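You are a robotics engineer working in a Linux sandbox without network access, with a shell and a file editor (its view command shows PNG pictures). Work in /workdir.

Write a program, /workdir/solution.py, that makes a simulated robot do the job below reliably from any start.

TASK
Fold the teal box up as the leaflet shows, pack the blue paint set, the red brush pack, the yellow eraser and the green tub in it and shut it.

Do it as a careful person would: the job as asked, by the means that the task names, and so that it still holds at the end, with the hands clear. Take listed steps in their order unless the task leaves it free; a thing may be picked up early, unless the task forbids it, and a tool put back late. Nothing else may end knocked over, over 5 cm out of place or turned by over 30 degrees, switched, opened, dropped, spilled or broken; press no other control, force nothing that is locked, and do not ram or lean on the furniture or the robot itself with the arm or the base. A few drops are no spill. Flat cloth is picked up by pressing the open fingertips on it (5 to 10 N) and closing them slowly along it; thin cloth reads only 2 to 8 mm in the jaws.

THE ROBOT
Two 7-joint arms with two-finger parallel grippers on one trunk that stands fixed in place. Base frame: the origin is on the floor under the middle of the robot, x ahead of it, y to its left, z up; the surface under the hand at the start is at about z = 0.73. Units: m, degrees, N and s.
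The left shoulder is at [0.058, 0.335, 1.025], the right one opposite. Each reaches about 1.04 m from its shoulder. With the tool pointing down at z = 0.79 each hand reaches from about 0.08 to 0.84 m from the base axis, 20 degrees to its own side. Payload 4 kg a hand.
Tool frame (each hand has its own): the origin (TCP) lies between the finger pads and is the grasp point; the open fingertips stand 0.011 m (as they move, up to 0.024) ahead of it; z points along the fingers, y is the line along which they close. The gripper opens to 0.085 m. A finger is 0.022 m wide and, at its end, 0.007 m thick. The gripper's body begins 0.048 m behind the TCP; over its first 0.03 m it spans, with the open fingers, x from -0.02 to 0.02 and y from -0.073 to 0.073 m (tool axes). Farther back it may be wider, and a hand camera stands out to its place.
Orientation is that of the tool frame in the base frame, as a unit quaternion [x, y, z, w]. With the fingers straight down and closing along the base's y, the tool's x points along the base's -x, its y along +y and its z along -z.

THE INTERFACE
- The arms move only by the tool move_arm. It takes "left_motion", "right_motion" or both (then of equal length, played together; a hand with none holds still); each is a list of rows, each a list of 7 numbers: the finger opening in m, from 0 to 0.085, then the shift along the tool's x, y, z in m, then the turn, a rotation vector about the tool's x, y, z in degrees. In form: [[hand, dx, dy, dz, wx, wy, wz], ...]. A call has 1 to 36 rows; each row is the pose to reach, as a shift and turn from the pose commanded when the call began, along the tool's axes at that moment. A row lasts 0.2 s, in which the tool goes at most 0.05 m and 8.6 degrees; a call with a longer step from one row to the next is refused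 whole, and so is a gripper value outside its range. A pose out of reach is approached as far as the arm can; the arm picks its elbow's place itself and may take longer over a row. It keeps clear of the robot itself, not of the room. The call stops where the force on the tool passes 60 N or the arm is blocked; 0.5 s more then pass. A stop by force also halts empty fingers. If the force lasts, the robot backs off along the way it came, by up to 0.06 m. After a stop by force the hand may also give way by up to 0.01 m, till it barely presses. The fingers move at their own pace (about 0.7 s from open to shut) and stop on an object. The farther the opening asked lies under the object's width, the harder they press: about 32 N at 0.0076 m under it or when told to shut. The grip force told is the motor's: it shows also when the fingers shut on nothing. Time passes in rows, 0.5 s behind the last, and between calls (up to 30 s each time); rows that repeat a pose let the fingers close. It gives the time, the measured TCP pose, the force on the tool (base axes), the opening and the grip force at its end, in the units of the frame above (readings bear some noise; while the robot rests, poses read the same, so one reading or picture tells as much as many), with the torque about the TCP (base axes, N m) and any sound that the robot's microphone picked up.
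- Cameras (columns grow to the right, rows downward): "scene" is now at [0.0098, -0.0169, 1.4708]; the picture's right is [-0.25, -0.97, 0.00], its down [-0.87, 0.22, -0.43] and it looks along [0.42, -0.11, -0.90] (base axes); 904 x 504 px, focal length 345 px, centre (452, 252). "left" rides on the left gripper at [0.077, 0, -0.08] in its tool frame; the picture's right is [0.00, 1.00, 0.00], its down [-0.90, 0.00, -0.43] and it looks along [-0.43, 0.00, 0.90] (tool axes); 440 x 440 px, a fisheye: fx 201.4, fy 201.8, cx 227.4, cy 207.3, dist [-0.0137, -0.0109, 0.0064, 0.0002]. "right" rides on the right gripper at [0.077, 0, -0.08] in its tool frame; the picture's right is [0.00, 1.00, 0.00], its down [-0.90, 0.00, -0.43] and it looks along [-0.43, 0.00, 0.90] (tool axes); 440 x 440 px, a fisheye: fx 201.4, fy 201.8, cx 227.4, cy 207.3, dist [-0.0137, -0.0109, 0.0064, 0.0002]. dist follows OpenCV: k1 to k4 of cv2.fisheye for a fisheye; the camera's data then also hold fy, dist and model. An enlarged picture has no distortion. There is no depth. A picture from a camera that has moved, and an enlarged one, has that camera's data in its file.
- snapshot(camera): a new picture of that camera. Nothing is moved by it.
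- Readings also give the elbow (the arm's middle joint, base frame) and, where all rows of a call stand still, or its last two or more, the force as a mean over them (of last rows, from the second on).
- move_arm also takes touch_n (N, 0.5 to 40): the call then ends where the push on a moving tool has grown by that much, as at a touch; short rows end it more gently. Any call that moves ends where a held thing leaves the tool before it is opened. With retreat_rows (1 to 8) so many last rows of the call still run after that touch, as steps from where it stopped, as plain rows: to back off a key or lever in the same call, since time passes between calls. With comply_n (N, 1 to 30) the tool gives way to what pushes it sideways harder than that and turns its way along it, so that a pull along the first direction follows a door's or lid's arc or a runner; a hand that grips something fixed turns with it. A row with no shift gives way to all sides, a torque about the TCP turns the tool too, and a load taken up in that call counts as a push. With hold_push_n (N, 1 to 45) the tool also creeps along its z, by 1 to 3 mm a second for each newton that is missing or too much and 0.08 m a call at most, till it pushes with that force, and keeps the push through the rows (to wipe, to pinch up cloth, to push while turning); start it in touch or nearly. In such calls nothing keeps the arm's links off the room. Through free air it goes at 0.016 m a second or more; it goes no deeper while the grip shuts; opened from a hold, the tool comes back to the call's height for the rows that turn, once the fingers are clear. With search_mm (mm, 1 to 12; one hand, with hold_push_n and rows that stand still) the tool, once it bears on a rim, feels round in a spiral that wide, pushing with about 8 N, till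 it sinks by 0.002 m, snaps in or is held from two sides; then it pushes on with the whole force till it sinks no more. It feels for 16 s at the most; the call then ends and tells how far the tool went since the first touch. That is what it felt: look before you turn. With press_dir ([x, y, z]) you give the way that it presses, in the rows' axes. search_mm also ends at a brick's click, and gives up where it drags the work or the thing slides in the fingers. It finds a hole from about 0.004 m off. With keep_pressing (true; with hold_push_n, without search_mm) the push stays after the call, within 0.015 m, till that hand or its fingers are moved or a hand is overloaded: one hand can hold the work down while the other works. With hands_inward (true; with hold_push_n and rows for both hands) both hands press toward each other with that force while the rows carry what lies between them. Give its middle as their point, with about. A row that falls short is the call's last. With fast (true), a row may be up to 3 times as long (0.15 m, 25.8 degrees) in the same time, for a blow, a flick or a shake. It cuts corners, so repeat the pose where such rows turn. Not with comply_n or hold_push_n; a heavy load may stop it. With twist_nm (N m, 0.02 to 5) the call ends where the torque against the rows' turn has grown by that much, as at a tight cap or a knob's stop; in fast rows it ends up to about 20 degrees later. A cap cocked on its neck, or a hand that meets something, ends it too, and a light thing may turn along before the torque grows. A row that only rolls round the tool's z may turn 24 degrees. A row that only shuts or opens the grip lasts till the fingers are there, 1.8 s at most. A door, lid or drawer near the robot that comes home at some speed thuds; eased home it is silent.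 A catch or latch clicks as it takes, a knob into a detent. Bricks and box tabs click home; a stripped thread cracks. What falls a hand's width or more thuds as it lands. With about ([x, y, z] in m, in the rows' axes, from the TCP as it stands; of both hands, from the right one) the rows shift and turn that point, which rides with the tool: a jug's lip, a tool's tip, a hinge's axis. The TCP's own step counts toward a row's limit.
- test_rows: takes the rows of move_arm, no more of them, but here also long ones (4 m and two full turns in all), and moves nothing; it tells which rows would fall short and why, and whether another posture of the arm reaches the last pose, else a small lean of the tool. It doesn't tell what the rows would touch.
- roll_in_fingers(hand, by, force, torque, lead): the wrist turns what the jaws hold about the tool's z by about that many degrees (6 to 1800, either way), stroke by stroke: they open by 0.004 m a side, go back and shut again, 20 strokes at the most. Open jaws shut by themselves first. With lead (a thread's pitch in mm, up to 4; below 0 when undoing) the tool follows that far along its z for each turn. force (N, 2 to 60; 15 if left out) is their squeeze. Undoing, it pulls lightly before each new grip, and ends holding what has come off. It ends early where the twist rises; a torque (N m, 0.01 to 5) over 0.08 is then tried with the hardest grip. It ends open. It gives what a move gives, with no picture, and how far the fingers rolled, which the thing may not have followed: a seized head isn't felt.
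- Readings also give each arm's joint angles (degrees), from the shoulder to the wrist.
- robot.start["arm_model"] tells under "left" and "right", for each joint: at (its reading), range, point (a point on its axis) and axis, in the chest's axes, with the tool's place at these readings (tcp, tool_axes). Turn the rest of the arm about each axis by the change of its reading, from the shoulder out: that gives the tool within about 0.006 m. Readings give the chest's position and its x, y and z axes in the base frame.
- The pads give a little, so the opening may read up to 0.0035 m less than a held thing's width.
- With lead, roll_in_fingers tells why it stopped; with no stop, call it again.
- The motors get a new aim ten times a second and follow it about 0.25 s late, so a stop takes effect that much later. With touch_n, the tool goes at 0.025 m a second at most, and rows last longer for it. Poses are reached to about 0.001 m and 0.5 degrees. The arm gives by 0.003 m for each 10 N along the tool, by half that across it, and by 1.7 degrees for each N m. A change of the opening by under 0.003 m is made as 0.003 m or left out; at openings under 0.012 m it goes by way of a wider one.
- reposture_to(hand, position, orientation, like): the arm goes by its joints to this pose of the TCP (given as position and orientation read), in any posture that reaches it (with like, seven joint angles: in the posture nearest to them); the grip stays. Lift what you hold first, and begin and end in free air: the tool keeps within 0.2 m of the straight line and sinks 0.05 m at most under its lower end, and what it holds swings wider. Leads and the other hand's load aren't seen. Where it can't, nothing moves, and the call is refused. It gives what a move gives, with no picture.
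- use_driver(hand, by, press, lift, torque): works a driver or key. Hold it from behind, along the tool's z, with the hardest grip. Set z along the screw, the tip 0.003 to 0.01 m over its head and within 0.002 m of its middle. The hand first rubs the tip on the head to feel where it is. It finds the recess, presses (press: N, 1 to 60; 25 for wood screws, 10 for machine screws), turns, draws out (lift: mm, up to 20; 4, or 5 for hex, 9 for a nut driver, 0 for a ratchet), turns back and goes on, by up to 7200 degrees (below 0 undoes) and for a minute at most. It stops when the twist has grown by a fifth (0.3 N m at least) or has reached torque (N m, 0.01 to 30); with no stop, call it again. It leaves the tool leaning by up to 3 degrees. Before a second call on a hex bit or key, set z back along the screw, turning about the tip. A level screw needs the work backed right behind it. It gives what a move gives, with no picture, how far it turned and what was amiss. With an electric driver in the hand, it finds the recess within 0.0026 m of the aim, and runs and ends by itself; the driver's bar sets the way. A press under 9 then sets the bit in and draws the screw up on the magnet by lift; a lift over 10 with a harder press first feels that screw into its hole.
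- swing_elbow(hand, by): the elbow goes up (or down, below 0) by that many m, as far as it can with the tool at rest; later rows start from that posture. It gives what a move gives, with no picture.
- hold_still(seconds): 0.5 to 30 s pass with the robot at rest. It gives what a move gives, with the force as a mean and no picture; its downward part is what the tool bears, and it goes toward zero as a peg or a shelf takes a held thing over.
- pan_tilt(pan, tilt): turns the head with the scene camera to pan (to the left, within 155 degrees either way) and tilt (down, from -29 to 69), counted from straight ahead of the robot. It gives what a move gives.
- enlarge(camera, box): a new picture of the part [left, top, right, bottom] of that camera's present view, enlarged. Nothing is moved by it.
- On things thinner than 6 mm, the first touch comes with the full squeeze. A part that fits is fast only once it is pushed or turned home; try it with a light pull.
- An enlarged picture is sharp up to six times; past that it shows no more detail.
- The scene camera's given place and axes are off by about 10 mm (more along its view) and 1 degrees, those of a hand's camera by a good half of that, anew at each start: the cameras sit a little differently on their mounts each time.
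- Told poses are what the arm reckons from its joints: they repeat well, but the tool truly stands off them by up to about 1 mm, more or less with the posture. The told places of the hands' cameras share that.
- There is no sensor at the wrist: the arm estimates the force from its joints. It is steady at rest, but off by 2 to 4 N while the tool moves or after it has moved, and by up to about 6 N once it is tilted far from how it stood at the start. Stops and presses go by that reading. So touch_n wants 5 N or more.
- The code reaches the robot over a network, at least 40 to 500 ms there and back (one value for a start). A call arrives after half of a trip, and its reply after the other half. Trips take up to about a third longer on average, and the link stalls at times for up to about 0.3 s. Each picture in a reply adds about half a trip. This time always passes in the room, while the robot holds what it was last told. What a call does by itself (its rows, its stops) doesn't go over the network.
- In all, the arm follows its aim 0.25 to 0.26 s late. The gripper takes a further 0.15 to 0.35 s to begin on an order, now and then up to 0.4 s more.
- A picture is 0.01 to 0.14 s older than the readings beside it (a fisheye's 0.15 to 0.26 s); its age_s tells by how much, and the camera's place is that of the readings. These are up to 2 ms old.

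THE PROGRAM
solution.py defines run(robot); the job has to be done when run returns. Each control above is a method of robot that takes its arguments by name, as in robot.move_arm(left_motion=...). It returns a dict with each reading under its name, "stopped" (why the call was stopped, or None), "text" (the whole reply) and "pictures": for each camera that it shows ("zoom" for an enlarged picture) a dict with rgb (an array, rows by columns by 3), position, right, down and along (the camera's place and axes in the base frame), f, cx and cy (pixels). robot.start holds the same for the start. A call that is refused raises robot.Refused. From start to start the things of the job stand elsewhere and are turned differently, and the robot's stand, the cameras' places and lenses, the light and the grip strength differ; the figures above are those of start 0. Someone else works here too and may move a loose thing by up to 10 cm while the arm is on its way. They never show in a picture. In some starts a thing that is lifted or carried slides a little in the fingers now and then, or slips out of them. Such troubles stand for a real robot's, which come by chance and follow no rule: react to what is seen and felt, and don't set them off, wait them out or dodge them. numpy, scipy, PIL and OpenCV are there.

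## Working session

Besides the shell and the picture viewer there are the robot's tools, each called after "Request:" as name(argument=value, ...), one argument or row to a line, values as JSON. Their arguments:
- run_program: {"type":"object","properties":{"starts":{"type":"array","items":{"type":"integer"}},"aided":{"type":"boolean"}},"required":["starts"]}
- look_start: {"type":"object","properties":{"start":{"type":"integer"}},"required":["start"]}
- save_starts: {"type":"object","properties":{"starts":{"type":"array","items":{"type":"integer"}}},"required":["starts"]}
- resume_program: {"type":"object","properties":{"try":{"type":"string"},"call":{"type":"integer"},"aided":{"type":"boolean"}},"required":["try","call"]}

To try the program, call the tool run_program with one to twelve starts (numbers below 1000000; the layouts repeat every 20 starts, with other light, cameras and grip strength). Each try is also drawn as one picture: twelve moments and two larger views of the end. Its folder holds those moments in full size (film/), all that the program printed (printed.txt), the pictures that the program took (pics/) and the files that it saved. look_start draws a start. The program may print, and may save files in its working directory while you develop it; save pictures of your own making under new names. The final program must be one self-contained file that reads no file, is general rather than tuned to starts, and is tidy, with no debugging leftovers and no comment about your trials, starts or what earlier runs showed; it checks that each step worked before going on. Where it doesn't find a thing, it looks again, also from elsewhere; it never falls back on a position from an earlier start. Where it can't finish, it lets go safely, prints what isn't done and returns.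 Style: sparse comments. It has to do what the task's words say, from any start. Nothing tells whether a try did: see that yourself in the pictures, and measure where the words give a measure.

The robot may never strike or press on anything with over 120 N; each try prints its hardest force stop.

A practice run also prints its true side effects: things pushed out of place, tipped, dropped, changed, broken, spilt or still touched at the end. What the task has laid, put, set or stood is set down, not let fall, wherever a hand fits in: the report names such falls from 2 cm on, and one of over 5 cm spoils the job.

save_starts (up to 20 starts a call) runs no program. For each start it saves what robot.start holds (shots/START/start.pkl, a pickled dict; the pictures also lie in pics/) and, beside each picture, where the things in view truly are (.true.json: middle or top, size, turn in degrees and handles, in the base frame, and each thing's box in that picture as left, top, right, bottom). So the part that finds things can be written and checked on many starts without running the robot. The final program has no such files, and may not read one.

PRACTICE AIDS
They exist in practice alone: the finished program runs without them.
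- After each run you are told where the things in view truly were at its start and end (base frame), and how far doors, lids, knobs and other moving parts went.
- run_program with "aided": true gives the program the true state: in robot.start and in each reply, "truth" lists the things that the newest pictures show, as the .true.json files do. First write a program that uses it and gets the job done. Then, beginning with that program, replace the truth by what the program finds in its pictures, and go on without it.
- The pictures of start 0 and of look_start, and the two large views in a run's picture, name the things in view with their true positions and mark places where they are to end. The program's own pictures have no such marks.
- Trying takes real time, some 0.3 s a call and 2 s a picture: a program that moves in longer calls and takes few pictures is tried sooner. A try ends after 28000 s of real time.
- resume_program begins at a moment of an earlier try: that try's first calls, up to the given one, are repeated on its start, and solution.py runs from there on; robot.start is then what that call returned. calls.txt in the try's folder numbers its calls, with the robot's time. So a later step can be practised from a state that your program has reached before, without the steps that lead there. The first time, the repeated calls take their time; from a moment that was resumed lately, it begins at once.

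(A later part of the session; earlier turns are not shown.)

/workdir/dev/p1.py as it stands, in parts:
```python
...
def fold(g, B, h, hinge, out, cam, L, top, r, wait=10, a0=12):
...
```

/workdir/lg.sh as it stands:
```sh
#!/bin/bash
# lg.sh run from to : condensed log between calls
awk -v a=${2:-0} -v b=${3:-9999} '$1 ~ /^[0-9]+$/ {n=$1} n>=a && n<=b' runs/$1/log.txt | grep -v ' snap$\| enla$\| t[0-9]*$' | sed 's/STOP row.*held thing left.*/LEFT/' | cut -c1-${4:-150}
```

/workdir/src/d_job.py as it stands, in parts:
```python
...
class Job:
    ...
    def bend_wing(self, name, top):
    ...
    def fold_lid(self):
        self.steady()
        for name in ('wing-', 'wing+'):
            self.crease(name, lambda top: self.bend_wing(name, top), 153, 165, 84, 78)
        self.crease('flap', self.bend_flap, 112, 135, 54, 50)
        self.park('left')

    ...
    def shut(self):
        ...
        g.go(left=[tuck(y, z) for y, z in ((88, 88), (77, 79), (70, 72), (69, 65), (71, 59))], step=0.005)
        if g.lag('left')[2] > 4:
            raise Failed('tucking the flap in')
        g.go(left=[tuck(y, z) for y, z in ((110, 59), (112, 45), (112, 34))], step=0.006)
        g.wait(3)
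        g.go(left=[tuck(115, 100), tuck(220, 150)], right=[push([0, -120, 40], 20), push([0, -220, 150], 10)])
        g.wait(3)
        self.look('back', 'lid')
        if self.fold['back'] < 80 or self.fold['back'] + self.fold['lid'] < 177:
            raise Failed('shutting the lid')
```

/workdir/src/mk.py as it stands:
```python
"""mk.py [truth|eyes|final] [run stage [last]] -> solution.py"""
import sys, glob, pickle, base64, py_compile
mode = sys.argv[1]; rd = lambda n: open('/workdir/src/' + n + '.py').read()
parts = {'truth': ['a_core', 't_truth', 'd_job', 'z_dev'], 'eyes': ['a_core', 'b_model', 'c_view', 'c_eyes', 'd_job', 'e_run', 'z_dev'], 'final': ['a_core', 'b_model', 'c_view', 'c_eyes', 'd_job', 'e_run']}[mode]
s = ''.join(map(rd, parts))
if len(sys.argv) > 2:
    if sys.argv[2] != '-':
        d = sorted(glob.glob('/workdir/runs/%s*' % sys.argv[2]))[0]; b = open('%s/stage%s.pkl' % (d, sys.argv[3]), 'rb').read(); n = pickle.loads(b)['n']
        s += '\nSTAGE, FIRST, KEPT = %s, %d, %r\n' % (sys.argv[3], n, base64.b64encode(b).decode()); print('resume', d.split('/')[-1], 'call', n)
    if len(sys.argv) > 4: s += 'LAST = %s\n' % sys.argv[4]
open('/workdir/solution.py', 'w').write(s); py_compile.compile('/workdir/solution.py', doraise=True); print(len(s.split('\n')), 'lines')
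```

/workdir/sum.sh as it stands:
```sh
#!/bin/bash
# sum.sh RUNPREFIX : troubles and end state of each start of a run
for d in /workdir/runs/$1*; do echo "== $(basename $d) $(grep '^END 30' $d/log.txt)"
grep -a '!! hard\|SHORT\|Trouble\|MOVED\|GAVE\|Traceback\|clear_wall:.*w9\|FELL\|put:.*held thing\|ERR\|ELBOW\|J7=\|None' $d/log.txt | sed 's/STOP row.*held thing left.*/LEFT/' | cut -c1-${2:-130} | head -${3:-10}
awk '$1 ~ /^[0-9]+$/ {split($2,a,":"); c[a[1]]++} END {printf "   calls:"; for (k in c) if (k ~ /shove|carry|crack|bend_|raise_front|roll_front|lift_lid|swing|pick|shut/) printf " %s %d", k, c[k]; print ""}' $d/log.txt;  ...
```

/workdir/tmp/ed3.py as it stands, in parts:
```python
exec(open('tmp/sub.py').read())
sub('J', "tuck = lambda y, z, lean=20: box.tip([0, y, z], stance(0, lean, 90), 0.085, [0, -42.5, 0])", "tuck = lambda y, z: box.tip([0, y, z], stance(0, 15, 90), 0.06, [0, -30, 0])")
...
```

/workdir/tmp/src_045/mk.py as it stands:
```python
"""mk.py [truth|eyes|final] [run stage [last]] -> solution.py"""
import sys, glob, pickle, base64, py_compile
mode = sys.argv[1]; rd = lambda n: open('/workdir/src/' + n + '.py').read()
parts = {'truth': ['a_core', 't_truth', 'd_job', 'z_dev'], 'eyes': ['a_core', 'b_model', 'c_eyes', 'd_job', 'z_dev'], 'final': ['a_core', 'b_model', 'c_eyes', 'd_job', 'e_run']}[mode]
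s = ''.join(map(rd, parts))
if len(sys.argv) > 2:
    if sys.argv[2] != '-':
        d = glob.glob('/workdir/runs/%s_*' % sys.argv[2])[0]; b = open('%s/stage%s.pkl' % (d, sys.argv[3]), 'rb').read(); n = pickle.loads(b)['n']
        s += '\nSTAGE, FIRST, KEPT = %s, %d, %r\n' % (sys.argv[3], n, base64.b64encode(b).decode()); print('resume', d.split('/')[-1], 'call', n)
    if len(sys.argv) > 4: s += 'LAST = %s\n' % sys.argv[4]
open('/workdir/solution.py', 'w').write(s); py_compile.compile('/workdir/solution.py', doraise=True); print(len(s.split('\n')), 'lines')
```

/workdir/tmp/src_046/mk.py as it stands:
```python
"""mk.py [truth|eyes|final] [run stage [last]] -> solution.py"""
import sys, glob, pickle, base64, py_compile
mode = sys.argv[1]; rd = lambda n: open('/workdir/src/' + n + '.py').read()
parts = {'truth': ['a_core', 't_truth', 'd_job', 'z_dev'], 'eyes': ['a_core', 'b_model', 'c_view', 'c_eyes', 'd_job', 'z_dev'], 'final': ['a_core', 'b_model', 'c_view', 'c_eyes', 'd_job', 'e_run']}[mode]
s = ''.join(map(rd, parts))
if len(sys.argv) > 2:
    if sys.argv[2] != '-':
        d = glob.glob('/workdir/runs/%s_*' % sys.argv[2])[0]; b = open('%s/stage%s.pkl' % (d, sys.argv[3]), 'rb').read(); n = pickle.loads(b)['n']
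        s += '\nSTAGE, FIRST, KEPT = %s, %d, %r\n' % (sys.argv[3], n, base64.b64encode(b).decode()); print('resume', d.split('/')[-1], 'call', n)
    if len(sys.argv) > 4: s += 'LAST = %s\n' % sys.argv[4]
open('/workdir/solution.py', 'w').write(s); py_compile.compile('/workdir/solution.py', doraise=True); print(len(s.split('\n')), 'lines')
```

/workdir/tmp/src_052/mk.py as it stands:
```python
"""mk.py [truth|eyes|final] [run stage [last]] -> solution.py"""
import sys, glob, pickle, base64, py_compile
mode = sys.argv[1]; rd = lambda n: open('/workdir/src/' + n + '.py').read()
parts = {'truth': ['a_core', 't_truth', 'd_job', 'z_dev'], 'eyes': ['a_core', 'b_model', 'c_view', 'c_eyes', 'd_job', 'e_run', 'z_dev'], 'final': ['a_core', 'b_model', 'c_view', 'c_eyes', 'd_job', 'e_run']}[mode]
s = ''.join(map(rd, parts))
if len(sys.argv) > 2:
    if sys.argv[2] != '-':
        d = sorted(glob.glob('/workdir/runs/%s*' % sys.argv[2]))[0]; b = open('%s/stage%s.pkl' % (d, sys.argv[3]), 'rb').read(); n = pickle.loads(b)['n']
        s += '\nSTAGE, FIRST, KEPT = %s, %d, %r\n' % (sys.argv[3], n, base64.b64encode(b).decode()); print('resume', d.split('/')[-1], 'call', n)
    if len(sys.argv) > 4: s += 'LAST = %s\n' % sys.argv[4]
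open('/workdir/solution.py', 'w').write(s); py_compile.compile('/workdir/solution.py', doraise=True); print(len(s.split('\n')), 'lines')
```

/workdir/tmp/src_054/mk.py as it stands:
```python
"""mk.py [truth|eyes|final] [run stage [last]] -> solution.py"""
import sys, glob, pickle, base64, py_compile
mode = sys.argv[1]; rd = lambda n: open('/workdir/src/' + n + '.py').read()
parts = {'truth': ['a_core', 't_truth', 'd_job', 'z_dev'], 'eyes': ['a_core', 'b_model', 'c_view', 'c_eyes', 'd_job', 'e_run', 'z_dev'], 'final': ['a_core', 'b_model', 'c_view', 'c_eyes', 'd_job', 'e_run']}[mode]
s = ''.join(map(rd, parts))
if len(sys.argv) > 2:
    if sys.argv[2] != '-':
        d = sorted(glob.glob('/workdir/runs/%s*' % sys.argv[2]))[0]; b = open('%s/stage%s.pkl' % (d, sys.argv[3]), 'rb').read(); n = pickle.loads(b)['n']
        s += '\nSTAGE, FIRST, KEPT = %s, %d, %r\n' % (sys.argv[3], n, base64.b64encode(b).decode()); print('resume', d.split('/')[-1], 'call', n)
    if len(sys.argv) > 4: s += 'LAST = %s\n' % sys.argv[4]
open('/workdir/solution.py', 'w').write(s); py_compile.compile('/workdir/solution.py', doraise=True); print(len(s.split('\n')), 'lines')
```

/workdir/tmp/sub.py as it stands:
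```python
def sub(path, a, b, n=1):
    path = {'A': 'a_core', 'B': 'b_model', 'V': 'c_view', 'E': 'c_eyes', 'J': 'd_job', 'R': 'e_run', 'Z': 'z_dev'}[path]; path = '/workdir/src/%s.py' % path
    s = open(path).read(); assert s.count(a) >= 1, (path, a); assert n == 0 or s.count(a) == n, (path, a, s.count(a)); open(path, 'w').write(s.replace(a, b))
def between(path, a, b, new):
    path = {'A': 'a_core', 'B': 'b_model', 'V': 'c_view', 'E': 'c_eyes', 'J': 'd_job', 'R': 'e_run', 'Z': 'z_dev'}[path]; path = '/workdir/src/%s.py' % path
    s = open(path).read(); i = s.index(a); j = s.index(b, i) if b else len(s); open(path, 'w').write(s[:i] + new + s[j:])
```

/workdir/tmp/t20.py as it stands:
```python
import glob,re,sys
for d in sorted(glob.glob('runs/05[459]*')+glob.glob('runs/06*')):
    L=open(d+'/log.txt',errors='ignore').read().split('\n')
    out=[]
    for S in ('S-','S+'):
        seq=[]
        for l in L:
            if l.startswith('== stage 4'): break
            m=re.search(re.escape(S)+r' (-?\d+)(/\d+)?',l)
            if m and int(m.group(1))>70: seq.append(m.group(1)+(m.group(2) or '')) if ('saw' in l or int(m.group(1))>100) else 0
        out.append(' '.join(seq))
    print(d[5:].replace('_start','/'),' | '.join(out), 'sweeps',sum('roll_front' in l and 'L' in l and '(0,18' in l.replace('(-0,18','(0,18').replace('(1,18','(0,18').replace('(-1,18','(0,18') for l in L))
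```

```bash
cd /workdir; for d in runs/059* runs/06[024]*; do echo "$(basename $d) $(grep -a 'saw B.*P.*W- .*W+' $d/log.txt | head -1) | $(grep -a 'bend_wing' $d/log.txt | grep -ao 'W[-+] 1[0-9][0-9]' | tr '\n' ' ') | $(grep -a '^END 30' $d/log.txt | cut -c8-20)"; done
```

```text
059_start23     saw B 12/11 L 17/18 P 72/72 W- 88/87 W+ 87/86 | W- 145 W+ 144  | B 90.4 L 90.8
059_start25     saw B 12/13 L 19/18 P 72/72 W- 87/87 W+ 87/87 | W- 145 W+ 145  | B 89.9 L 92.0
059_start26     saw B 13/12 L 17/18 P 72/72 W- 87/86 W+ 87/87 | W- 145 W+ 145  | B 89.7 L 91.8
059_start28     saw B 13/13 L 17/18 P 72/72 W- 89/88 W+ 88/88 | W- 148 W+ 149  | B 89.6 L 91.9
059_start29     saw B 12/12 L 18/18 P 72/72 W- 87/86 W+ 87/86 | W- 145 W+ 144  | B 89.8 L 91.4
059_start31  | W- 146 W+ 147  | 
060_start33     saw B 14/12 L 17/18 P 72/72 W- 87/86 W+ 87/86 | W- 144 W+ 144  | B 90.4 L 91.2
060_start35     saw B 10/10 L 21/21 P 72/72 W- 87/86 W+ 86/86 | W- 145 W+ 144  | B 89.6 L 92.1
060_start38     saw B 10/9 L 17/18 P 72/72 W- 88/87 W+ 87/86 | W- 145 W+ 144  | B 90.4 L 91.0
060_start39     saw B 11/10 L 17/18 P 72/72 W- 88/87 W+ 88/87 | W- 146 W+ 146  | B 90.4 L 90.7
060_start43     saw B 12/12 L 18/18 P 72/72 W- 88/87 W+ 88/87 | W- 146 W+ 146  | B 90.2 L 91.4
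060_start51     saw B 10/9 L 14/15 P 72/72 W- 87/86 W+ 87/86 | W- 144 W+ 144  | 
062_start30     saw B 11/10 L 21/22 P 72/72 W- 88/88 W+ 88/88 | W- 148 W+ 148  | B 90.0 L 91.7
062_start32     saw B 11/11 L 20/20 P 72/72 W- 89/88 W+ 88/88 | W- 148 W+ 149  | B 90.1 L 92.0
062_start34     saw B 13/12 L 17/17 P 72/73 W- 88/88 W+ 88/88 | W- 148 W+ 148  | B 89.8 L 92.0
062_start40     saw B 12/12 L 17/17 P 72/72 W- 89/88 W+ 88/88 | W- 147 W+ 148  | B 90.0 L 91.6
062_start41  |  | 
062_start45     saw B 13/13 L 16/16 P 72/72 W- 88/87 W+ 89/88 | W- 148 W+ 149  | B 90.3 L 90.8
062_start47  |  | 
062_start71     saw B 10/9 L 18/18 P 72/72 W- 87/86 W+ 87/86 | W- 144 W+ 144  | B 90.2 L 91.1
064_start32     saw B 11/10 L 19/20 P 73/72 W- 89/88 W+ 88/88 | W- 149 W+ 150  | B 87.4 L 91.2
064_start36     saw B 14/13 L 17/18 P 73/72 W- 88/87 W+ 87/87 | W- 145 W+ 145  | B 89.7 L 92.3
064_start41     saw B 10/10 L 20/20 P 73/72 W- 89/88 W+ 88/88 | W- 148 W+ 150  | B 89.9 L 92.0
064_start44     saw B 11/12 L 18/17 P 72/73 W- 89/88 W+ 88/88 | W- 146 W+ 147  | B 89.3 L 91.8
064_start46     saw B 13/12 L 17/17 P 73/73 W- 89/88 W+ 88/88 | W- 148 W+ 149  | B 87.4 L 91.1
064_start47  | W- 147  | 
```

```bash
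cd /workdir; python3 - <<'E'
exec(open('tmp/sub.py').read())
sub('J', "self.bend_flap, 112, 135, 54, 50)", "self.bend_flap, 118, 138, 58, 54)")
sub('J', "self.bend_wing(name, top), 153, 165, 84, 78)", "self.bend_wing(name, top), 151, 165, 84, 78)")
sub('J', "self.fold['lid'] < 177:", "self.fold['lid'] < 178:")
E
python3 src/mk.py eyes
```

```text
1569 lines
```

Request:
run_program(
  starts=[22,48,49,37,67,52],
  aided=true,
)

```text
start 22: the program ran to its end; ended at 820 s after 362 calls; force stops 0; side effects: none; picture: runs/068_start22/film.png
truly, at the start (base frame, m): teal box middle [0.481, -0.108, 0.731], turned -171.0 degrees; blue paint set middle [0.541, 0.208, 0.752], turned -108.0 degrees; teal box inside top [0.482, -0.11, 0.733], turned -171.0 degrees; red brush pack middle [0.625, 0.181, 0.751], turned -108.0 degrees; yellow eraser middle [0.462, 0.278, 0.751], turned -108.0 degrees; green tub middle [0.436, 0.198, 0.76], turned -108.0 degrees; teal box back wall middle [0.499, -0.219, 0.731], turned to -0.0 degrees (shut 90.0, open 0.0); teal box left back ear middle [0.604, -0.202, 0.731], turned to 0.0 degrees (shut 90.0, open 0.0); teal box left side middle [0.587, -0.091, 0.731], turned to -0.0 degrees (shut 90.0, open 0.0); starter goods board middle [0.53, 0.211, 0.736], turned -108.0 degrees; teal box right back ear middle [0.393, -0.235, 0.731], turned to 0.0 degrees (shut 90.0, open 0.0); starter box leaflet middle [0.767, -0.142, 0.863], turned -87.0 degrees; teal box lid middle [0.515, -0.325, 0.731], turned to 0.0 degrees (shut 90.0, open 0.0); teal box right side middle [0.376, -0.125, 0.731], turned to -0.0 degrees (shut 90.0, open 0.0); teal box left lid wing middle [0.612, -0.313, 0.731], turned to 0.0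 degrees (shut 90.0, open 0.0); teal box front wall middle [0.464, 0.003, 0.731], turned to -0.0 degrees (shut 90.0, open 0.0)
truly, at the end (base frame, m): teal box middle [0.461, -0.197, 0.731], turned 178.0 degrees; blue paint set middle [0.461, -0.201, 0.743], turned 178.0 degrees; teal box inside top [0.461, -0.199, 0.733], turned 178.0 degrees; red brush pack middle [0.459, -0.258, 0.742], turned 178.0 degrees; yellow eraser middle [0.434, -0.153, 0.742], turned 178.0 degrees; green tub middle [0.492, -0.157, 0.751], turned 178.0 degrees; teal box wall top middle [0.463, -0.114, 0.782], turned to 91.2 degrees (shut 90.0, open 0.0); teal box front wall middle [0.464, -0.11, 0.757], turned to 89.4 degrees (shut 90.0, open 0.0); teal box inner wall middle [0.463, -0.118, 0.757], turned to 88.0 degrees (shut 90.0, open 0.0); teal box lid flap middle [0.463, -0.122, 0.757], turned to 86.8 degrees (shut 90.0, open 0.0); teal box right front ear middle [0.411, -0.112, 0.757], turned to 89.6 degrees (shut 90.0, open 0.0); teal box back wall middle [0.458, -0.284, 0.757], turned to 88.5 degrees (shut 90.0, open 0.0); teal box right back ear middle [0.405, -0.279, 0.757], turned to 89.5 degrees (shut 90.0, open 0.0); teal box left back ear middle [0.511, -0.282, 0.757], turned to 89.5 degrees (shut 90.0, open 0.0); teal box lid middle [0.46, -0.204, 0.78], turned to 93.1 degrees (shut 90.0, open 0.0); teal box left lid wing middle [0.538, -0.203, 0.76], turned to 87.9 degrees (shut 90.0, open 0.0)
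truly, parts that move: teal box back wall turns from 90 (shut) to 0 (open) degrees: -0 at the start, -0.7 to 90.5 on the way, 88.5 at the end; teal box left back ear turns from 90 (shut) to 0 (open) degrees: 0 at the start, -51.4 to 153.9 on the way, 89.5 at the end; teal box left side turns from 90 (shut) to 0 (open) degrees: -0 at the start, -0 to 152.7 on the way, 89.3 at the end; teal box right back ear turns from 90 (shut) to 0 (open) degrees: 0 at the start, -40.5 to 155.5 on the way, 89.5 at the end; teal box lid turns from 90 (shut) to 0 (open) degrees: 0 at the start, 0 to 93.1 on the way, 93.1 at the end; teal box right side turns from 90 (shut) to 0 (open) degrees: -0 at the start, -0 to 149.7 on the way, 89.4 at the end; teal box left lid wing turns from 90 (shut) to 0 (open) degrees: 0 at the start, 0 to 146.9 on the way, 87.9 at the end; teal box front wall turns from 90 (shut) to 0 (open) degrees: -0 at the start, -0.1 to 90.7 on the way, 89.4 at the end

start 48: the program ran to its end; ended at 922 s after 368 calls; force stops 0; side effects: none; picture: runs/068_start48/film.png
truly, at the start (base frame, m): teal box middle [0.465, -0.171, 0.731], turned 164.0 degrees; blue paint set middle [0.382, 0.274, 0.752], turned 95.0 degrees; teal box inside top [0.465, -0.173, 0.733], turned 164.0 degrees; red brush pack middle [0.294, 0.266, 0.751], turned 95.0 degrees; yellow eraser middle [0.482, 0.241, 0.751], turned 95.0 degrees; green tub middle [0.475, 0.324, 0.76], turned 95.0 degrees; teal box front wall middle [0.496, -0.063, 0.731], turned to -0.0 degrees (shut 90.0, open 0.0); teal box wall top middle [0.504, -0.036, 0.731], turned to -0.0 degrees (shut 90.0, open 0.0); teal box right front ear middle [0.394, -0.034, 0.731], turned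 to -0.0 degrees (shut 90.0, open 0.0); teal box inner wall middle [0.512, -0.008, 0.731], turned to -0.0 degrees (shut 90.0, open 0.0); starter goods board middle [0.394, 0.275, 0.736], turned 95.0 degrees; teal box right side middle [0.362, -0.142, 0.731], turned to -0.0 degrees (shut 90.0, open 0.0); teal box left front ear middle [0.599, -0.093, 0.731], turned to -0.0 degrees (shut 90.0, open 0.0); teal box left side middle [0.568, -0.201, 0.731], turned to -0.0 degrees (shut 90.0, open 0.0); teal box back wall middle [0.434, -0.279, 0.731], turned to -0.0 degrees (shut 90.0, open 0.0); teal box right back ear middle [0.332, -0.249, 0.731], turned to 0.0 degrees (shut 90.0, open 0.0)
truly, at the end (base frame, m): teal box middle [0.458, -0.191, 0.731], turned 178.0 degrees; blue paint set middle [0.457, -0.195, 0.743], turned 179.0 degrees; teal box inside top [0.458, -0.193, 0.733], turned 178.0 degrees; red brush pack middle [0.461, -0.251, 0.742], turned 0.0 degrees; yellow eraser middle [0.432, -0.145, 0.742], turned -3.0 degrees; green tub middle [0.487, -0.147, 0.751], turned 95.0 degrees; teal box wall top middle [0.46, -0.108, 0.782], turned to 91.8 degrees (shut 90.0, open 0.0); teal box front wall middle [0.46, -0.104, 0.757], turned to 89.4 degrees (shut 90.0, open 0.0); teal box inner wall middle [0.46, -0.111, 0.757], turned to 87.4 degrees (shut 90.0, open 0.0); teal box lid flap middle [0.46, -0.115, 0.757], turned to 87.5 degrees (shut 90.0, open 0.0); teal box right front ear middle [0.408, -0.106, 0.757], turned to 89.6 degrees (shut 90.0, open 0.0); teal box back wall middle [0.456, -0.278, 0.757], turned to 89.1 degrees (shut 90.0, open 0.0); teal box right back ear middle [0.403, -0.273, 0.757], turned to 89.6 degrees (shut 90.0, open 0.0);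 teal box left back ear middle [0.509, -0.276, 0.757], turned to 89.5 degrees (shut 90.0, open 0.0); teal box lid middle [0.458, -0.197, 0.78], turned to 92.5 degrees (shut 90.0, open 0.0); teal box right lid wing middle [0.38, -0.192, 0.76], turned to 87.9 degrees (shut 90.0, open 0.0)
truly, parts that move: teal box front wall turns from 90 (shut) to 0 (open) degrees: -0 at the start, -0.1 to 90.6 on the way, 89.4 at the end; teal box wall top turns from 90 (shut) to 0 (open) degrees: -0 at the start, -1.6 to 96 on the way, 91.8 at the end; teal box right front ear turns from 90 (shut) to 0 (open) degrees: -0 at the start, -37 to 147.9 on the way, 89.6 at the end; teal box inner wall turns from 90 (shut) to 0 (open) degrees: -0 at the start, -0 to 109.9 on the way, 87.4 at the end; teal box right side turns from 90 (shut) to 0 (open) degrees: -0 at the start, -0.2 to 148.8 on the way, 89.5 at the end; teal box left front ear turns from 90 (shut) to 0 (open) degrees: -0 at the start, -46.8 to 148.4 on the way, 89.6 at the end; teal box left side turns from 90 (shut) to 0 (open) degrees: -0 at the start, -0 to 151.4 on the way, 89.3 at the end; teal box back wall turns from 90 (shut) to 0 (open) degrees: -0 at the start, -0.9 to 90.5 on the way, 89.1 at the end

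start 49: the program ran to its end; ended at 806 s after 348 calls; force stops 0; side effects: none; picture: runs/068_start49/film.png
truly, at the start (base frame, m): teal box middle [0.501, -0.201, 0.731], turned 143.0 degrees; blue paint set middle [0.526, 0.169, 0.752], turned 68.0 degrees; teal box inside top [0.5, -0.202, 0.733], turned 143.0 degrees; red brush pack middle [0.444, 0.202, 0.751], turned 68.0 degrees; yellow eraser middle [0.6, 0.094, 0.751], turned 68.0 degrees; green tub middle [0.632, 0.172, 0.76], turned 68.0 degrees; teal box front wall middle [0.568, -0.111, 0.731], turned to -0.0 degrees (shut 90.0, open 0.0); teal box wall top middle [0.586, -0.088, 0.731], turned to -0.0 degrees (shut 90.0, open 0.0); teal box right front ear middle [0.483, -0.046, 0.731], turned to -0.0 degrees (shut 90.0, open 0.0); teal box inner wall middle [0.603, -0.065, 0.731], turned to -0.0 degrees (shut 90.0, open 0.0); teal box right side middle [0.415, -0.136, 0.731], turned to 0.0 degrees (shut 90.0, open 0.0); teal box left front ear middle [0.654, -0.175, 0.731], turned to -0.0 degrees (shut 90.0, open 0.0); teal box left side middle [0.586, -0.265, 0.731], turned to -0.0 degrees (shut 90.0, open 0.0); teal box back wall middle [0.433, -0.29, 0.731], turned to -0.0 degrees (shut 90.0, open 0.0); teal box right back ear middle [0.348, -0.225, 0.731], turned to 0.0 degrees (shut 90.0, open 0.0); teal box left back ear middle [0.519, -0.354, 0.731], turned to 0.0 degrees (shut 90.0, open 0.0)
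truly, at the end (base frame, m): teal box middle [0.458, -0.193, 0.731], turned 178.0 degrees; blue paint set middle [0.461, -0.196, 0.743], turned -2.0 degrees; teal box inside top [0.458, -0.195, 0.733], turned 178.0 degrees; red brush pack middle [0.454, -0.253, 0.742], turned -2.0 degrees; yellow eraser middle [0.431, -0.146, 0.742], turned -2.0 degrees; green tub middle [0.488, -0.15, 0.751], turned 61.0 degrees; teal box wall top middle [0.461, -0.109, 0.782], turned to 91.3 degrees (shut 90.0, open 0.0); teal box front wall middle [0.461, -0.106, 0.757], turned to 89.4 degrees (shut 90.0, open 0.0); teal box inner wall middle [0.461, -0.113, 0.757], turned to 87.9 degrees (shut 90.0, open 0.0); teal box lid flap middle [0.46, -0.117, 0.757], turned to 87.4 degrees (shut 90.0, open 0.0); teal box right front ear middle [0.408, -0.108, 0.757], turned to 89.6 degrees (shut 90.0, open 0.0); teal box back wall middle [0.455, -0.28, 0.757], turned to 89.1 degrees (shut 90.0, open 0.0); teal box right back ear middle [0.401, -0.274, 0.757], turned to 89.6 degrees (shut 90.0, open 0.0); teal box left back ear middle [0.508, -0.278, 0.757], turned to 89.6 degrees (shut 90.0, open 0.0); teal box lid middle [0.457, -0.199, 0.78], turned to 92.6 degrees (shut 90.0, open 0.0); starter goods board middle [0.537, 0.165, 0.736], turned 68.0 degrees
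truly, parts that move: teal box front wall turns from 90 (shut) to 0 (open) degrees: -0 at the start, -0.1 to 90.7 on the way, 89.4 at the end; teal box wall top turns from 90 (shut) to 0 (open) degrees: -0 at the start, -1.5 to 96 on the way, 91.3 at the end; teal box right front ear turns from 90 (shut) to 0 (open) degrees: -0 at the start, -37.3 to 153 on the way, 89.6 at the end; teal box inner wall turns from 90 (shut) to 0 (open) degrees: -0 at the start, -0 to 109.6 on the way, 87.9 at the end; teal box right side turns from 90 (shut) to 0 (open) degrees: 0 at the start, 0 to 148.9 on the way, 89.4 at the end; teal box left front ear turns from 90 (shut) to 0 (open) degrees: -0 at the start, -49.1 to 148.3 on the way, 89.6 at the end; teal box left side turns from 90 (shut) to 0 (open) degrees: -0 at the start, -0 to 152.1 on the way, 89.3 at the end; teal box back wall turns from 90 (shut) to 0 (open) degrees: -0 at the start, -0.8 to 90.5 on the way, 89.1 at the end

start 37: the program ran to its end; ended at 838 s after 342 calls; force stops 0; side effects: none; picture: runs/068_start37/film.png
truly, at the start (base frame, m): teal box middle [0.498, -0.18, 0.731], turned -155.0 degrees; blue paint set middle [0.508, 0.255, 0.752], turned -22.0 degrees; teal box inside top [0.498, -0.181, 0.733], turned -155.0 degrees; red brush pack middle [0.541, 0.336, 0.751], turned -22.0 degrees; yellow eraser middle [0.432, 0.181, 0.751], turned -22.0 degrees; green tub middle [0.51, 0.149, 0.76], turned -22.0 degrees; teal box left side middle [0.595, -0.135, 0.731], turned to -0.0 degrees (shut 90.0, open 0.0); teal box front wall middle [0.451, -0.077, 0.731], turned to -0.0 degrees (shut 90.0, open 0.0); teal box left front ear middle [0.548, -0.033, 0.731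], turned to -0.0 degrees (shut 90.0, open 0.0); teal box back wall middle [0.545, -0.282, 0.731], turned to -0.0 degrees (shut 90.0, open 0.0); teal box wall top middle [0.439, -0.051, 0.731], turned to -0.0 degrees (shut 90.0, open 0.0); teal box right side middle [0.4, -0.224, 0.731], turned to -0.0 degrees (shut 90.0, open 0.0); teal box left back ear middle [0.642, -0.237, 0.731], turned to 0.0 degrees (shut 90.0, open 0.0); teal box inner wall middle [0.427, -0.025, 0.731], turned to -0.0 degrees (shut 90.0, open 0.0); teal box right front ear middle [0.354, -0.122, 0.731], turned to -0.0 degrees (shut 90.0, open 0.0); starter goods board middle [0.503, 0.244, 0.736], turned -22.0 degrees
truly, at the end (base frame, m): teal box middle [0.463, -0.197, 0.731], turned -180.0 degrees; blue paint set middle [0.461, -0.199, 0.743], turned 0.0 degrees; teal box inside top [0.463, -0.199, 0.733], turned -180.0 degrees; red brush pack middle [0.464, -0.255, 0.742], turned 1.0 degrees; yellow eraser middle [0.435, -0.149, 0.742], turned 1.0 degrees; green tub middle [0.491, -0.15, 0.751], turned -20.0 degrees; teal box wall top middle [0.463, -0.113, 0.782], turned to 92.8 degrees (shut 90.0, open 0.0); teal box front wall middle [0.463, -0.11, 0.757], turned to 89.5 degrees (shut 90.0, open 0.0); teal box inner wall middle [0.463, -0.117, 0.757], turned to 86.4 degrees (shut 90.0, open 0.0); teal box lid flap middle [0.463, -0.121, 0.755], turned to 87.3 degrees (shut 90.0, open 0.0); teal box right front ear middle [0.41, -0.114, 0.757], turned to 89.6 degrees (shut 90.0, open 0.0); teal box back wall middle [0.464, -0.284, 0.757], turned to 89.5 degrees (shut 90.0, open 0.0); teal box right back ear middle [0.411, -0.281, 0.757], turned to 89.6 degrees (shut 90.0, open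 0.0); teal box left back ear middle [0.517, -0.28, 0.757], turned to 89.6 degrees (shut 90.0, open 0.0); teal box lid middle [0.463, -0.202, 0.779], turned to 92.8 degrees (shut 90.0, open 0.0); teal box right lid wing middle [0.385, -0.2, 0.759], turned to 88.0 degrees (shut 90.0, open 0.0)
truly, parts that move: teal box left side turns from 90 (shut) to 0 (open) degrees: -0 at the start, -0 to 151.2 on the way, 89.5 at the end; teal box front wall turns from 90 (shut) to 0 (open) degrees: -0 at the start, -0.1 to 90.6 on the way, 89.5 at the end; teal box left front ear turns from 90 (shut) to 0 (open) degrees: -0 at the start, -46.5 to 147.1 on the way, 89.6 at the end; teal box back wall turns from 90 (shut) to 0 (open) degrees: -0 at the start, -1.3 to 90.5 on the way, 89.5 at the end; teal box wall top turns from 90 (shut) to 0 (open) degrees: -0 at the start, -1.5 to 95.4 on the way, 92.8 at the end; teal box right side turns from 90 (shut) to 0 (open) degrees: -0 at the start, -0 to 149.1 on the way, 89.9 at the end; teal box left back ear turns from 90 (shut) to 0 (open) degrees: 0 at the start, -46.5 to 156.2 on the way, 89.6 at the end; teal box inner wall turns from 90 (shut) to 0 (open) degrees: -0 at the start, -0 to 109.3 on the way, 86.4 at the end

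start 67: the program ran to its end; ended at 901 s after 344 calls; force stops 0; side effects: none; picture: runs/068_start67/film.png
truly, at the start (base frame, m): teal box middle [0.497, -0.15, 0.731], turned -171.0 degrees; blue paint set middle [0.565, 0.235, 0.752], turned -163.0 degrees; teal box inside top [0.497, -0.152, 0.733], turned -171.0 degrees; red brush pack middle [0.591, 0.151, 0.751], turned -163.0 degrees; yellow eraser middle [0.576, 0.34, 0.751], turned -163.0 degrees; green tub middle [0.496, 0.315, 0.76], turned -163.0 degrees; teal box left side middle [0.603, -0.133, 0.731], turned to -0.0 degrees (shut 90.0, open 0.0); teal box front wall middle [0.479, -0.039, 0.731], turned to -0.0 degrees (shut 90.0, open 0.0); teal box left front ear middle [0.585, -0.022, 0.731], turned to -0.0 degrees (shut 90.0, open 0.0); teal box wall top middle [0.475, -0.011, 0.731], turned to -0.0 degrees (shut 90.0, open 0.0); starter goods board middle [0.561, 0.247, 0.736], turned -163.0 degrees; teal box inner wall middle [0.47, 0.017, 0.731], turned to -0.0 degrees (shut 90.0, open 0.0); teal box back wall middle [0.515, -0.261, 0.731], turned to -0.0 degrees (shut 90.0, open 0.0); teal box right side middle [0.391, -0.167, 0.731], turned to -0.0 degrees (shut 90.0, open 0.0); teal box left back ear middle [0.621, -0.243, 0.731], turned to 0.0 degrees (shut 90.0, open 0.0); teal box right front ear middle [0.374, -0.056, 0.731], turned to -0.0 degrees (shut 90.0, open 0.0)
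truly, at the end (base frame, m): teal box middle [0.46, -0.193, 0.731], turned 177.0 degrees; blue paint set middle [0.461, -0.198, 0.743], turned 177.0 degrees; teal box inside top [0.46, -0.195, 0.733], turned 177.0 degrees; red brush pack middle [0.456, -0.252, 0.742], turned 177.0 degrees; yellow eraser middle [0.435, -0.145, 0.742], turned 177.0 degrees; green tub middle [0.492, -0.147, 0.751], turned -165.0 degrees; teal box wall top middle [0.464, -0.11, 0.782], turned to 90.8 degrees (shut 90.0, open 0.0); teal box front wall middle [0.465, -0.107, 0.757], turned to 89.4 degrees (shut 90.0, open 0.0); teal box inner wall middle [0.464, -0.114, 0.757], turned to 88.4 degrees (shut 90.0, open 0.0); teal box lid flap middle [0.464, -0.117, 0.757], turned to 88.3 degrees (shut 90.0, open 0.0); teal box right front ear middle [0.412, -0.107, 0.757], turned to 89.6 degrees (shut 90.0, open 0.0); teal box back wall middle [0.456, -0.28, 0.757], turned to 89.7 degrees (shut 90.0, open 0.0); teal box right back ear middle [0.403, -0.274, 0.757], turned to 89.6 degrees (shut 90.0, open 0.0); teal box left back ear middle [0.51, -0.279, 0.757], turned to 89.6 degrees (shut 90.0, open 0.0); teal box lid middle [0.46, -0.199, 0.78], turned to 91.9 degrees (shut 90.0, open 0.0); teal box right lid wing middle [0.383, -0.192, 0.76], turned to 87.9 degrees (shut 90.0, open 0.0)
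truly, parts that move: teal box left side turns from 90 (shut) to 0 (open) degrees: -0 at the start, -0 to 151.9 on the way, 89.2 at the end; teal box front wall turns from 90 (shut) to 0 (open) degrees: -0 at the start, -0.1 to 90.9 on the way, 89.4 at the end; teal box left front ear turns from 90 (shut) to 0 (open) degrees: -0 at the start, -48.8 to 149.9 on the way, 89.6 at the end; teal box wall top turns from 90 (shut) to 0 (open) degrees: -0 at the start, -1.6 to 95.9 on the way, 90.8 at the end; teal box inner wall turns from 90 (shut) to 0 (open) degrees: -0 at the start, -0 to 109.6 on the way, 88.4 at the end; teal box back wall turns from 90 (shut) to 0 (open) degrees: -0 at the start, -0.6 to 90.5 on the way, 89.7 at the end; teal box right side turns from 90 (shut) to 0 (open) degrees: -0 at the start, -0 to 149.1 on the way, 89.4 at the end; teal box left back ear turns from 90 (shut) to 0 (open) degrees: 0 at the start, -48.8 to 155 on the way, 89.6 at the end

start 52: the program ran to its end; ended at 803 s after 339 calls; force stops 0; side effects: none; picture: runs/068_start52/film.png
truly, at the start (base frame, m): teal box middle [0.511, -0.265, 0.731], turned -156.0 degrees; blue paint set middle [0.472, 0.223, 0.752], turned 3.0 degrees; teal box inside top [0.512, -0.267, 0.733], turned -156.0 degrees; red brush pack middle [0.467, 0.311, 0.751], turned 3.0 degrees; yellow eraser middle [0.435, 0.124, 0.751], turned 3.0 degrees; green tub middle [0.519, 0.129, 0.76], turned 3.0 degrees; teal box front wall middle [0.465, -0.163, 0.731], turned to -0.0 degrees (shut 90.0, open 0.0); teal box wall top middle [0.453, -0.137, 0.731], turned to -0.0 degrees (shut 90.0, open 0.0); teal box left side middle [0.609, -0.221, 0.731], turned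 to -0.0 degrees (shut 90.0, open 0.0); teal box left front ear middle [0.562, -0.118, 0.731], turned to -0.0 degrees (shut 90.0, open 0.0); teal box inner wall middle [0.441, -0.111, 0.731], turned to -0.0 degrees (shut 90.0, open 0.0); teal box right side middle [0.414, -0.309, 0.731], turned to -0.0 degrees (shut 90.0, open 0.0); teal box right front ear middle [0.367, -0.207, 0.731], turned to -0.0 degrees (shut 90.0, open 0.0); teal box back wall middle [0.558, -0.367, 0.731], turned to -0.0 degrees (shut 90.0, open 0.0); teal box left back ear middle [0.655, -0.323, 0.731], turned to 0.0 degrees (shut 90.0, open 0.0); teal box right back ear middle [0.46, -0.411, 0.731], turned to 0.0 degrees (shut 90.0, open 0.0)
truly, at the end (base frame, m): teal box middle [0.465, -0.192, 0.731], turned 178.0 degrees; blue paint set middle [0.466, -0.195, 0.743], turned -2.0 degrees; teal box inside top [0.465, -0.193, 0.733], turned 178.0 degrees; red brush pack middle [0.465, -0.251, 0.742], turned -1.0 degrees; yellow eraser middle [0.44, -0.144, 0.742], turned -2.0 degrees; green tub middle [0.496, -0.148, 0.751], turned 5.0 degrees; teal box wall top middle [0.468, -0.108, 0.782], turned to 91.3 degrees (shut 90.0, open 0.0); teal box front wall middle [0.468, -0.105, 0.757], turned to 89.4 degrees (shut 90.0, open 0.0); teal box inner wall middle [0.468, -0.112, 0.757], turned to 87.9 degrees (shut 90.0, open 0.0); teal box lid flap middle [0.467, -0.116, 0.759], turned to 87.4 degrees (shut 90.0, open 0.0); teal box right front ear middle [0.415, -0.106, 0.757], turned to 89.6 degrees (shut 90.0, open 0.0); teal box back wall middle [0.462, -0.279, 0.757], turned to 88.4 degrees (shut 90.0, open 0.0); teal box right back ear middle [0.409, -0.273, 0.757], turned to 89.6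 degrees (shut 90.0, open 0.0); teal box left back ear middle [0.515, -0.277, 0.757], turned to 89.5 degrees (shut 90.0, open 0.0); teal box lid middle [0.465, -0.198, 0.781], turned to 92.5 degrees (shut 90.0, open 0.0); teal box right lid wing middle [0.387, -0.192, 0.761], turned to 87.9 degrees (shut 90.0, open 0.0)
truly, parts that move: teal box front wall turns from 90 (shut) to 0 (open) degrees: -0 at the start, -0.1 to 90.6 on the way, 89.4 at the end; teal box wall top turns from 90 (shut) to 0 (open) degrees: -0 at the start, -1.6 to 92.3 on the way, 91.3 at the end; teal box left side turns from 90 (shut) to 0 (open) degrees: -0 at the start, -0.1 to 151 on the way, 89.3 at the end; teal box left front ear turns from 90 (shut) to 0 (open) degrees: -0 at the start, -45.4 to 149.2 on the way, 89.6 at the end; teal box inner wall turns from 90 (shut) to 0 (open) degrees: -0 at the start, -0 to 109.4 on the way, 87.9 at the end; teal box right side turns from 90 (shut) to 0 (open) degrees: -0 at the start, -0 to 148 on the way, 89.6 at the end; teal box right front ear turns from 90 (shut) to 0 (open) degrees: -0 at the start, -33.1 to 149.3 on the way, 89.6 at the end; teal box back wall turns from 90 (shut) to 0 (open) degrees: -0 at the start, -0.1 to 90.5 on the way, 88.4 at the end
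```

```bash
cd /workdir; ./sum.sh 068 140 30 | grep -av 'J7=\|ELBOW'; python3 tmp/t20.py | tail -6; grep -a 'ease_side.*w2\.\|lead:' runs/068*/log.txt | cut -c1-100; grep -a 'saw B.* L [0-9/]*$' runs/068*/log.txt
```

```text
== 068_start22 END 30 B 88.5 L 93.1 P 86.8 W- 87.6 W+ 87.6 S- 89.4 S+ 89.3 lid z 50.0
    saw MOVED to 0.461 -0.192 0
309 put:1269 t689 L4(-5,265,81.6) e(-34,218,1) w31.6 LEFT
    good m1.3 FELL green tub [  4. 214.] z0 err [1. 0.] y-90 foot-7
    good m1.6 FELL green tub [  0. 214.] z0 err [-4.  0.] y-87 foot-7
318 put:1269 t701 L16(6,201,79.4) e(-23,154,-1) w32.3 LEFT
    good m1.3 FELL green tub [ -2. 221.] z0 err [0. 0.] y90 foot-5
    good m1.6 FELL green tub [ -7. 220.] z0 err [-4. -0.] y-87 foot-5
    good m1.9 FELL green tub [29. 44.] z3 err [-0.  3.] y90 foot-1
   calls: bend_flap 7 shut 16 carry 12 swing 10 roll_front 9 bend_side 28 raise_front 6 swing_back 6 bend_top 5 pick 12 bend_wing 14 bend_ear 20 crack 18 lift_lid 5
== 068_start37 END 30 B 89.5 L 92.8 P 87.3 W- 87.9 W+ 87.6 S- 89.9 S+ 89.5 lid z 49.0
    saw MOVED to 0.460 -0.184 9
   calls: bend_flap 7 shut 16 carry 6 swing 8 roll_front 9 bend_side 28 raise_front 6 swing_back 6 bend_top 5 pick 8 bend_wing 14 shove 3 bend_ear 20 crack 18 lift_lid 5
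== 068_start48 END 30 B 89.1 L 92.5 P 87.5 W- 87.6 W+ 87.5 S- 89.5 S+ 89.3 lid z 50.0
    saw MOVED to 0.461 -0.180 -8
    good red brush pack None 
    good red brush pack None 
   calls: bend_flap 7 shut 16 carry 12 swing 11 roll_front 18 bend_side 28 raise_front 6 swing_back 6 bend_top 5 pick 8 bend_wing 14 bend_ear 20 crack 18 lift_lid 5
== 068_start49 END 30 B 89.1 L 92.6 P 87.4 W- 87.5 W+ 87.4 S- 89.4 S+ 89.3 lid z 50.0
   calls: bend_flap 7 shut 16 carry 6 swing 8 roll_front 20 bend_side 28 raise_front 6 swing_back 6 bend_top 5 pick 8 bend_wing 14 bend_ear 20 crack 18 lift_lid 5
== 068_start52 END 30 B 88.4 L 92.5 P 87.4 W- 87.7 W+ 87.5 S- 89.6 S+ 89.3 lid z 51.0
    saw MOVED to 0.474 -0.269 9
   calls: bend_flap 7 shut 16 carry 6 swing 8 roll_front 9 bend_side 28 raise_front 6 swing_back 6 bend_top 5 pick 8 bend_wing 14 shove 3 bend_ear 20 crack 18 lift_lid 5
== 068_start67 END 30 B 89.7 L 91.9 P 88.3 W- 87.5 W+ 87.4 S- 89.4 S+ 89.2 lid z 50.0
   calls: bend_flap 7 shut 16 carry 6 swing 8 roll_front 18 bend_side 28 raise_front 6 swing_back 6 bend_top 5 pick 8 bend_wing 14 bend_ear 20 crack 18 lift_lid 5
068/22 141 146 148 89/89 84/85 85/85 89/90 | 140 144 147 152 90/90 87/86 87/86 91/91 sweeps 1
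068/37 140 145 147 149 88/89 85/85 86/86 89/89 | 139 144 147 150 90/90 86/85 86/86 91/90 sweeps 1
068/48 141 146 148 88/88 85/85 85/85 89/89 | 140 144 147 151 90/90 86/85 86/86 91/90 sweeps 2
068/49 141 146 148 88/88 84/84 85/85 89/89 | 140 144 147 149 151 90/90 85/85 86/86 91/90 sweeps 2
068/52 141 146 148 88/88 85/85 85/85 88/89 | 140 144 147 150 89/89 85/85 86/86 90/90 sweeps 1
068/67 140 145 147 149 89/89 85/85 86/86 89/89 | 139 144 146 150 152 90/90 86/86 87/86 91/90 sweeps 2
runs/068_start48/log.txt:347 ease_side:1325 t832 L32(81,-5,35.2) w2.9 g19
runs/068_start49/log.txt:327 ease_side:1325 t718 L32(81,-6,36.6) w2.8 g20
runs/068_start52/log.txt:318 ease_side:1325 t716 L30(81,-5,34.9) w2.7 g36 box(1,-1 y-0 t0)
runs/068_start67/log.txt:323 ease_side:1325 t809 L32(81,-5,35.7) w2.9 g19
runs/068_start22/log.txt:    saw B 85/88 L 97/93
runs/068_start37/log.txt:    saw B 87/90 L 97/93
runs/068_start48/log.txt:    saw B 88/89 L 92/92
runs/068_start49/log.txt:    saw B 86/89 L 98/93
runs/068_start52/log.txt:    saw B 85/88 L 98/92
runs/068_start67/log.txt:    saw B 87/90 L 98/92
```

View /workdir/runs/068_start48/film.png

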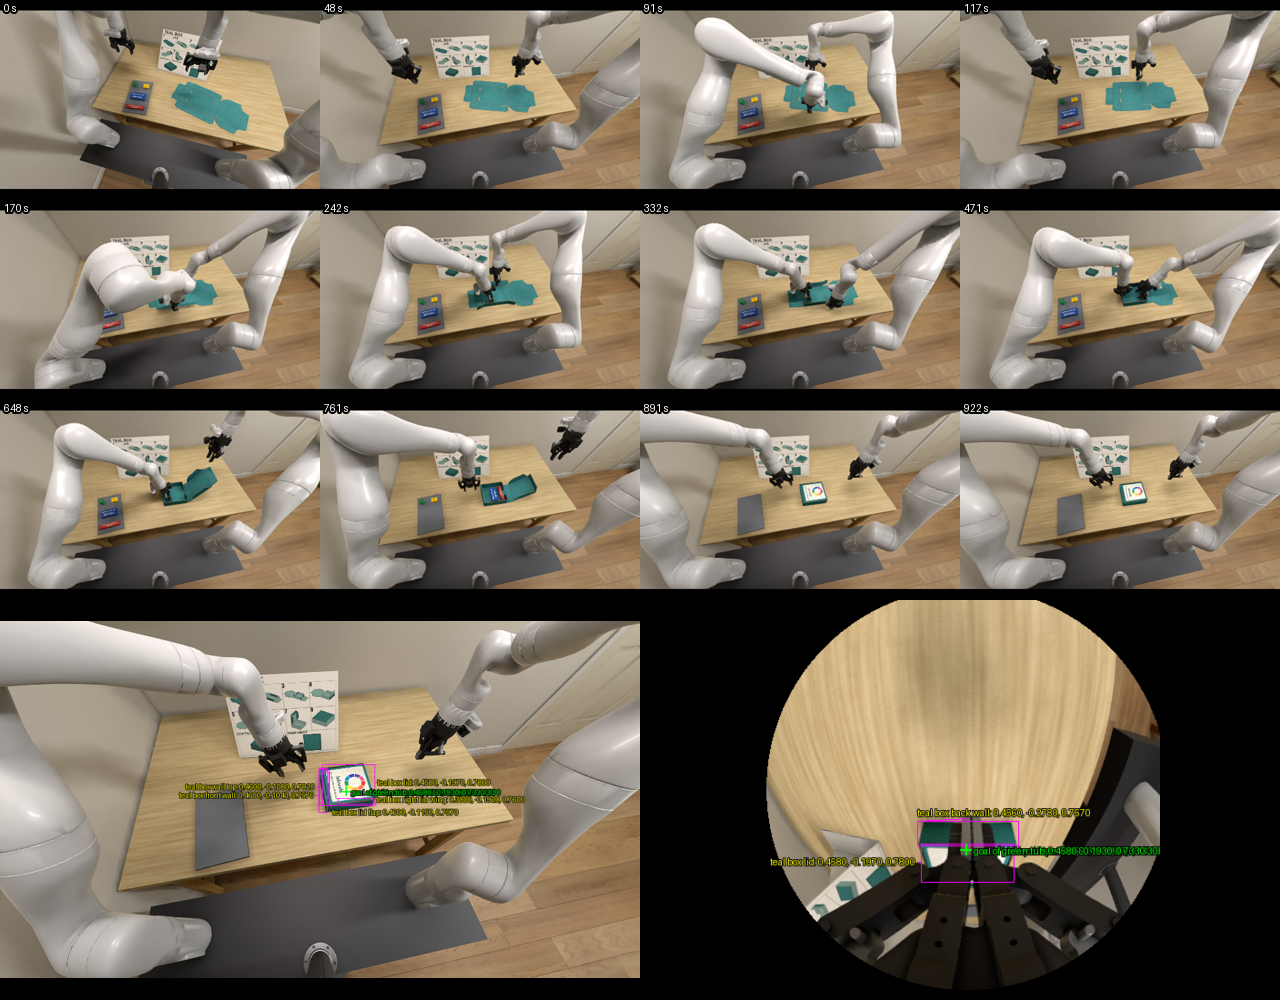

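```bash
cd /workdir; for d in runs/05[3459]* runs/06[0248]*; do n=$(grep -ac 'put:.*held thing' $d/log.txt); [ $n -gt 0 ] && echo "$(basename $d) slips $n: $(grep -a -B12 'put:.*held thing' $d/log.txt | grep -ao 'red brush\|blue paint\|yellow eraser\|green tub' | uniq | tr '\n' ',') FELL $(grep -ac FELL $d/log.txt)"; done; ls -d runs/05[3459]* runs/06[0248]* | wc -l; ./lg.sh 068_start22 296 340 170; ls runs/068_start22/pics | tail -32 | tr '\n' ' '
```

```text
054_start7 slips 1: red brush, FELL 0
055_start0 slips 2: red brush,blue paint, FELL 0
055_start17 slips 1: red brush, FELL 0
068_start22 slips 2: yellow eraser,green tub, FELL 5
45
    held yellow eraser [-29.  50.] z66 err [-1.  6.] y-0 foot66
297 put:1279 t666 L20(-28,47,69.9) w43.2 g12
298 put:1280 t669 L20(-28,47,9.7) w43.2 g13
299 release:1239 t671 L20(-27,47,101.2) w49.6
    good m0.7 yellow eraser [-28.  47.] z3 err [0. 3.] y1 foot3
301 stand_by:1193 t675 L2(1,169,110.7) w49.6
    good m0.3 green tub [-42. 396.] z12 err [-0.  0.] y-75 foot12
303 swing:207 t681 L4(-42,396,119.2) e(-43,226,8) w49.6
304 swing:208 t682 L4(-42,396,120.1) w54.4
    good m0.3 green tub [-42. 397.] z12 err [-0.  2.] y-72 foot12
306 pick:1254 t685 L4(-42,397,29.8) w54.4
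307 pick:1255 t686 L4(-42,397,27.4) w35.7 g17
309 put:1269 t689 L4(-5,265,81.6) e(-34,218,1) w31.6 LEFT
310 stand_by:1193 t692 L-12(0,170,109.2) w31.6
311 set_elbow:214 t694 L12(-0,171,109.2) w31.6
    good m1.3 FELL green tub [  4. 214.] z0 err [1. 0.] y-90 foot-7
313 swing:208 t695 L14(4,214,108.0) w54.7
    good m1.6 FELL green tub [  0. 214.] z0 err [-4.  0.] y-87 foot-7
315 pick:1254 t697 L12(0,214,17.0) w54.4
316 pick:1255 t698 L12(2,213,14.5) w35.7 g17
318 put:1269 t701 L16(6,201,79.4) e(-23,154,-1) w32.3 LEFT
319 stand_by:1193 t702 L12(0,170,110.5) w32.3
    good m1.3 FELL green tub [ -2. 221.] z0 err [0. 0.] y90 foot-5
321 swing:208 t703 L12(-3,221,107.2) w54.4
    good m1.6 FELL green tub [ -7. 220.] z0 err [-4. -0.] y-87 foot-5
323 pick:1254 t706 L12(-7,220,16.7) w54.4
324 pick:1255 t707 L12(-8,220,13.9) w36.0 g17
326 put:1269 t712 L32(28,47,78.5) e(-1,-0,-2) w36.0 g18
328 put:1273 t713 L32(28,47,79.4) w36.0 g17
    held (unseen) green tub [29. 47.] z66 err [1. 6.] y-89 foot60
330 put:1279 t714 L32(28,47,75.8) w36.0 g17
331 put:1280 t717 L32(28,47,17.2) w35.7 g17
332 release:1239 t720 L32(28,47,106.9) w40.8
    good m1.9 FELL green tub [29. 44.] z3 err [-0.  3.] y90 foot-1
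334 stand_by:1193 t723 L12(-1,170,109.9) w40.8
== stage 8 shut (after call 334)
    saw B 12/12 L 19/20 P 67/67 W- 89/88 W+ 88/88
    saw S- 90/89 S+ 90/90
338 stand_by:1193 t727 L12(1,170,109.5) w40.8
339 ease_side:1324 t731 L32(82,-5,36.9) w29.6
340 ease_side:1325 t732 L34(82,-5,35.9) w3.1 g27
352_zoom.json 352_zoom.png 356_zoom.json 356_zoom.png 358_left.json 358_left.png 361_zoom.json 361_zoom.png 365_zoom.json 365_zoom.png 367_left.json 367_left.png 370_zoom.json 370_zoom.png 372_zoom.json 372_zoom.png 374_left.json 374_left.png 378_left.json 378_left.png 380_zoom.json 380_zoom.png 381_zoom.json 381_zoom.png 382_zoom.json 382_zoom.png 405_zoom.json 405_zoom.png 407_scene.json 407_scene.png 409_scene.json 409_scene.png 
```

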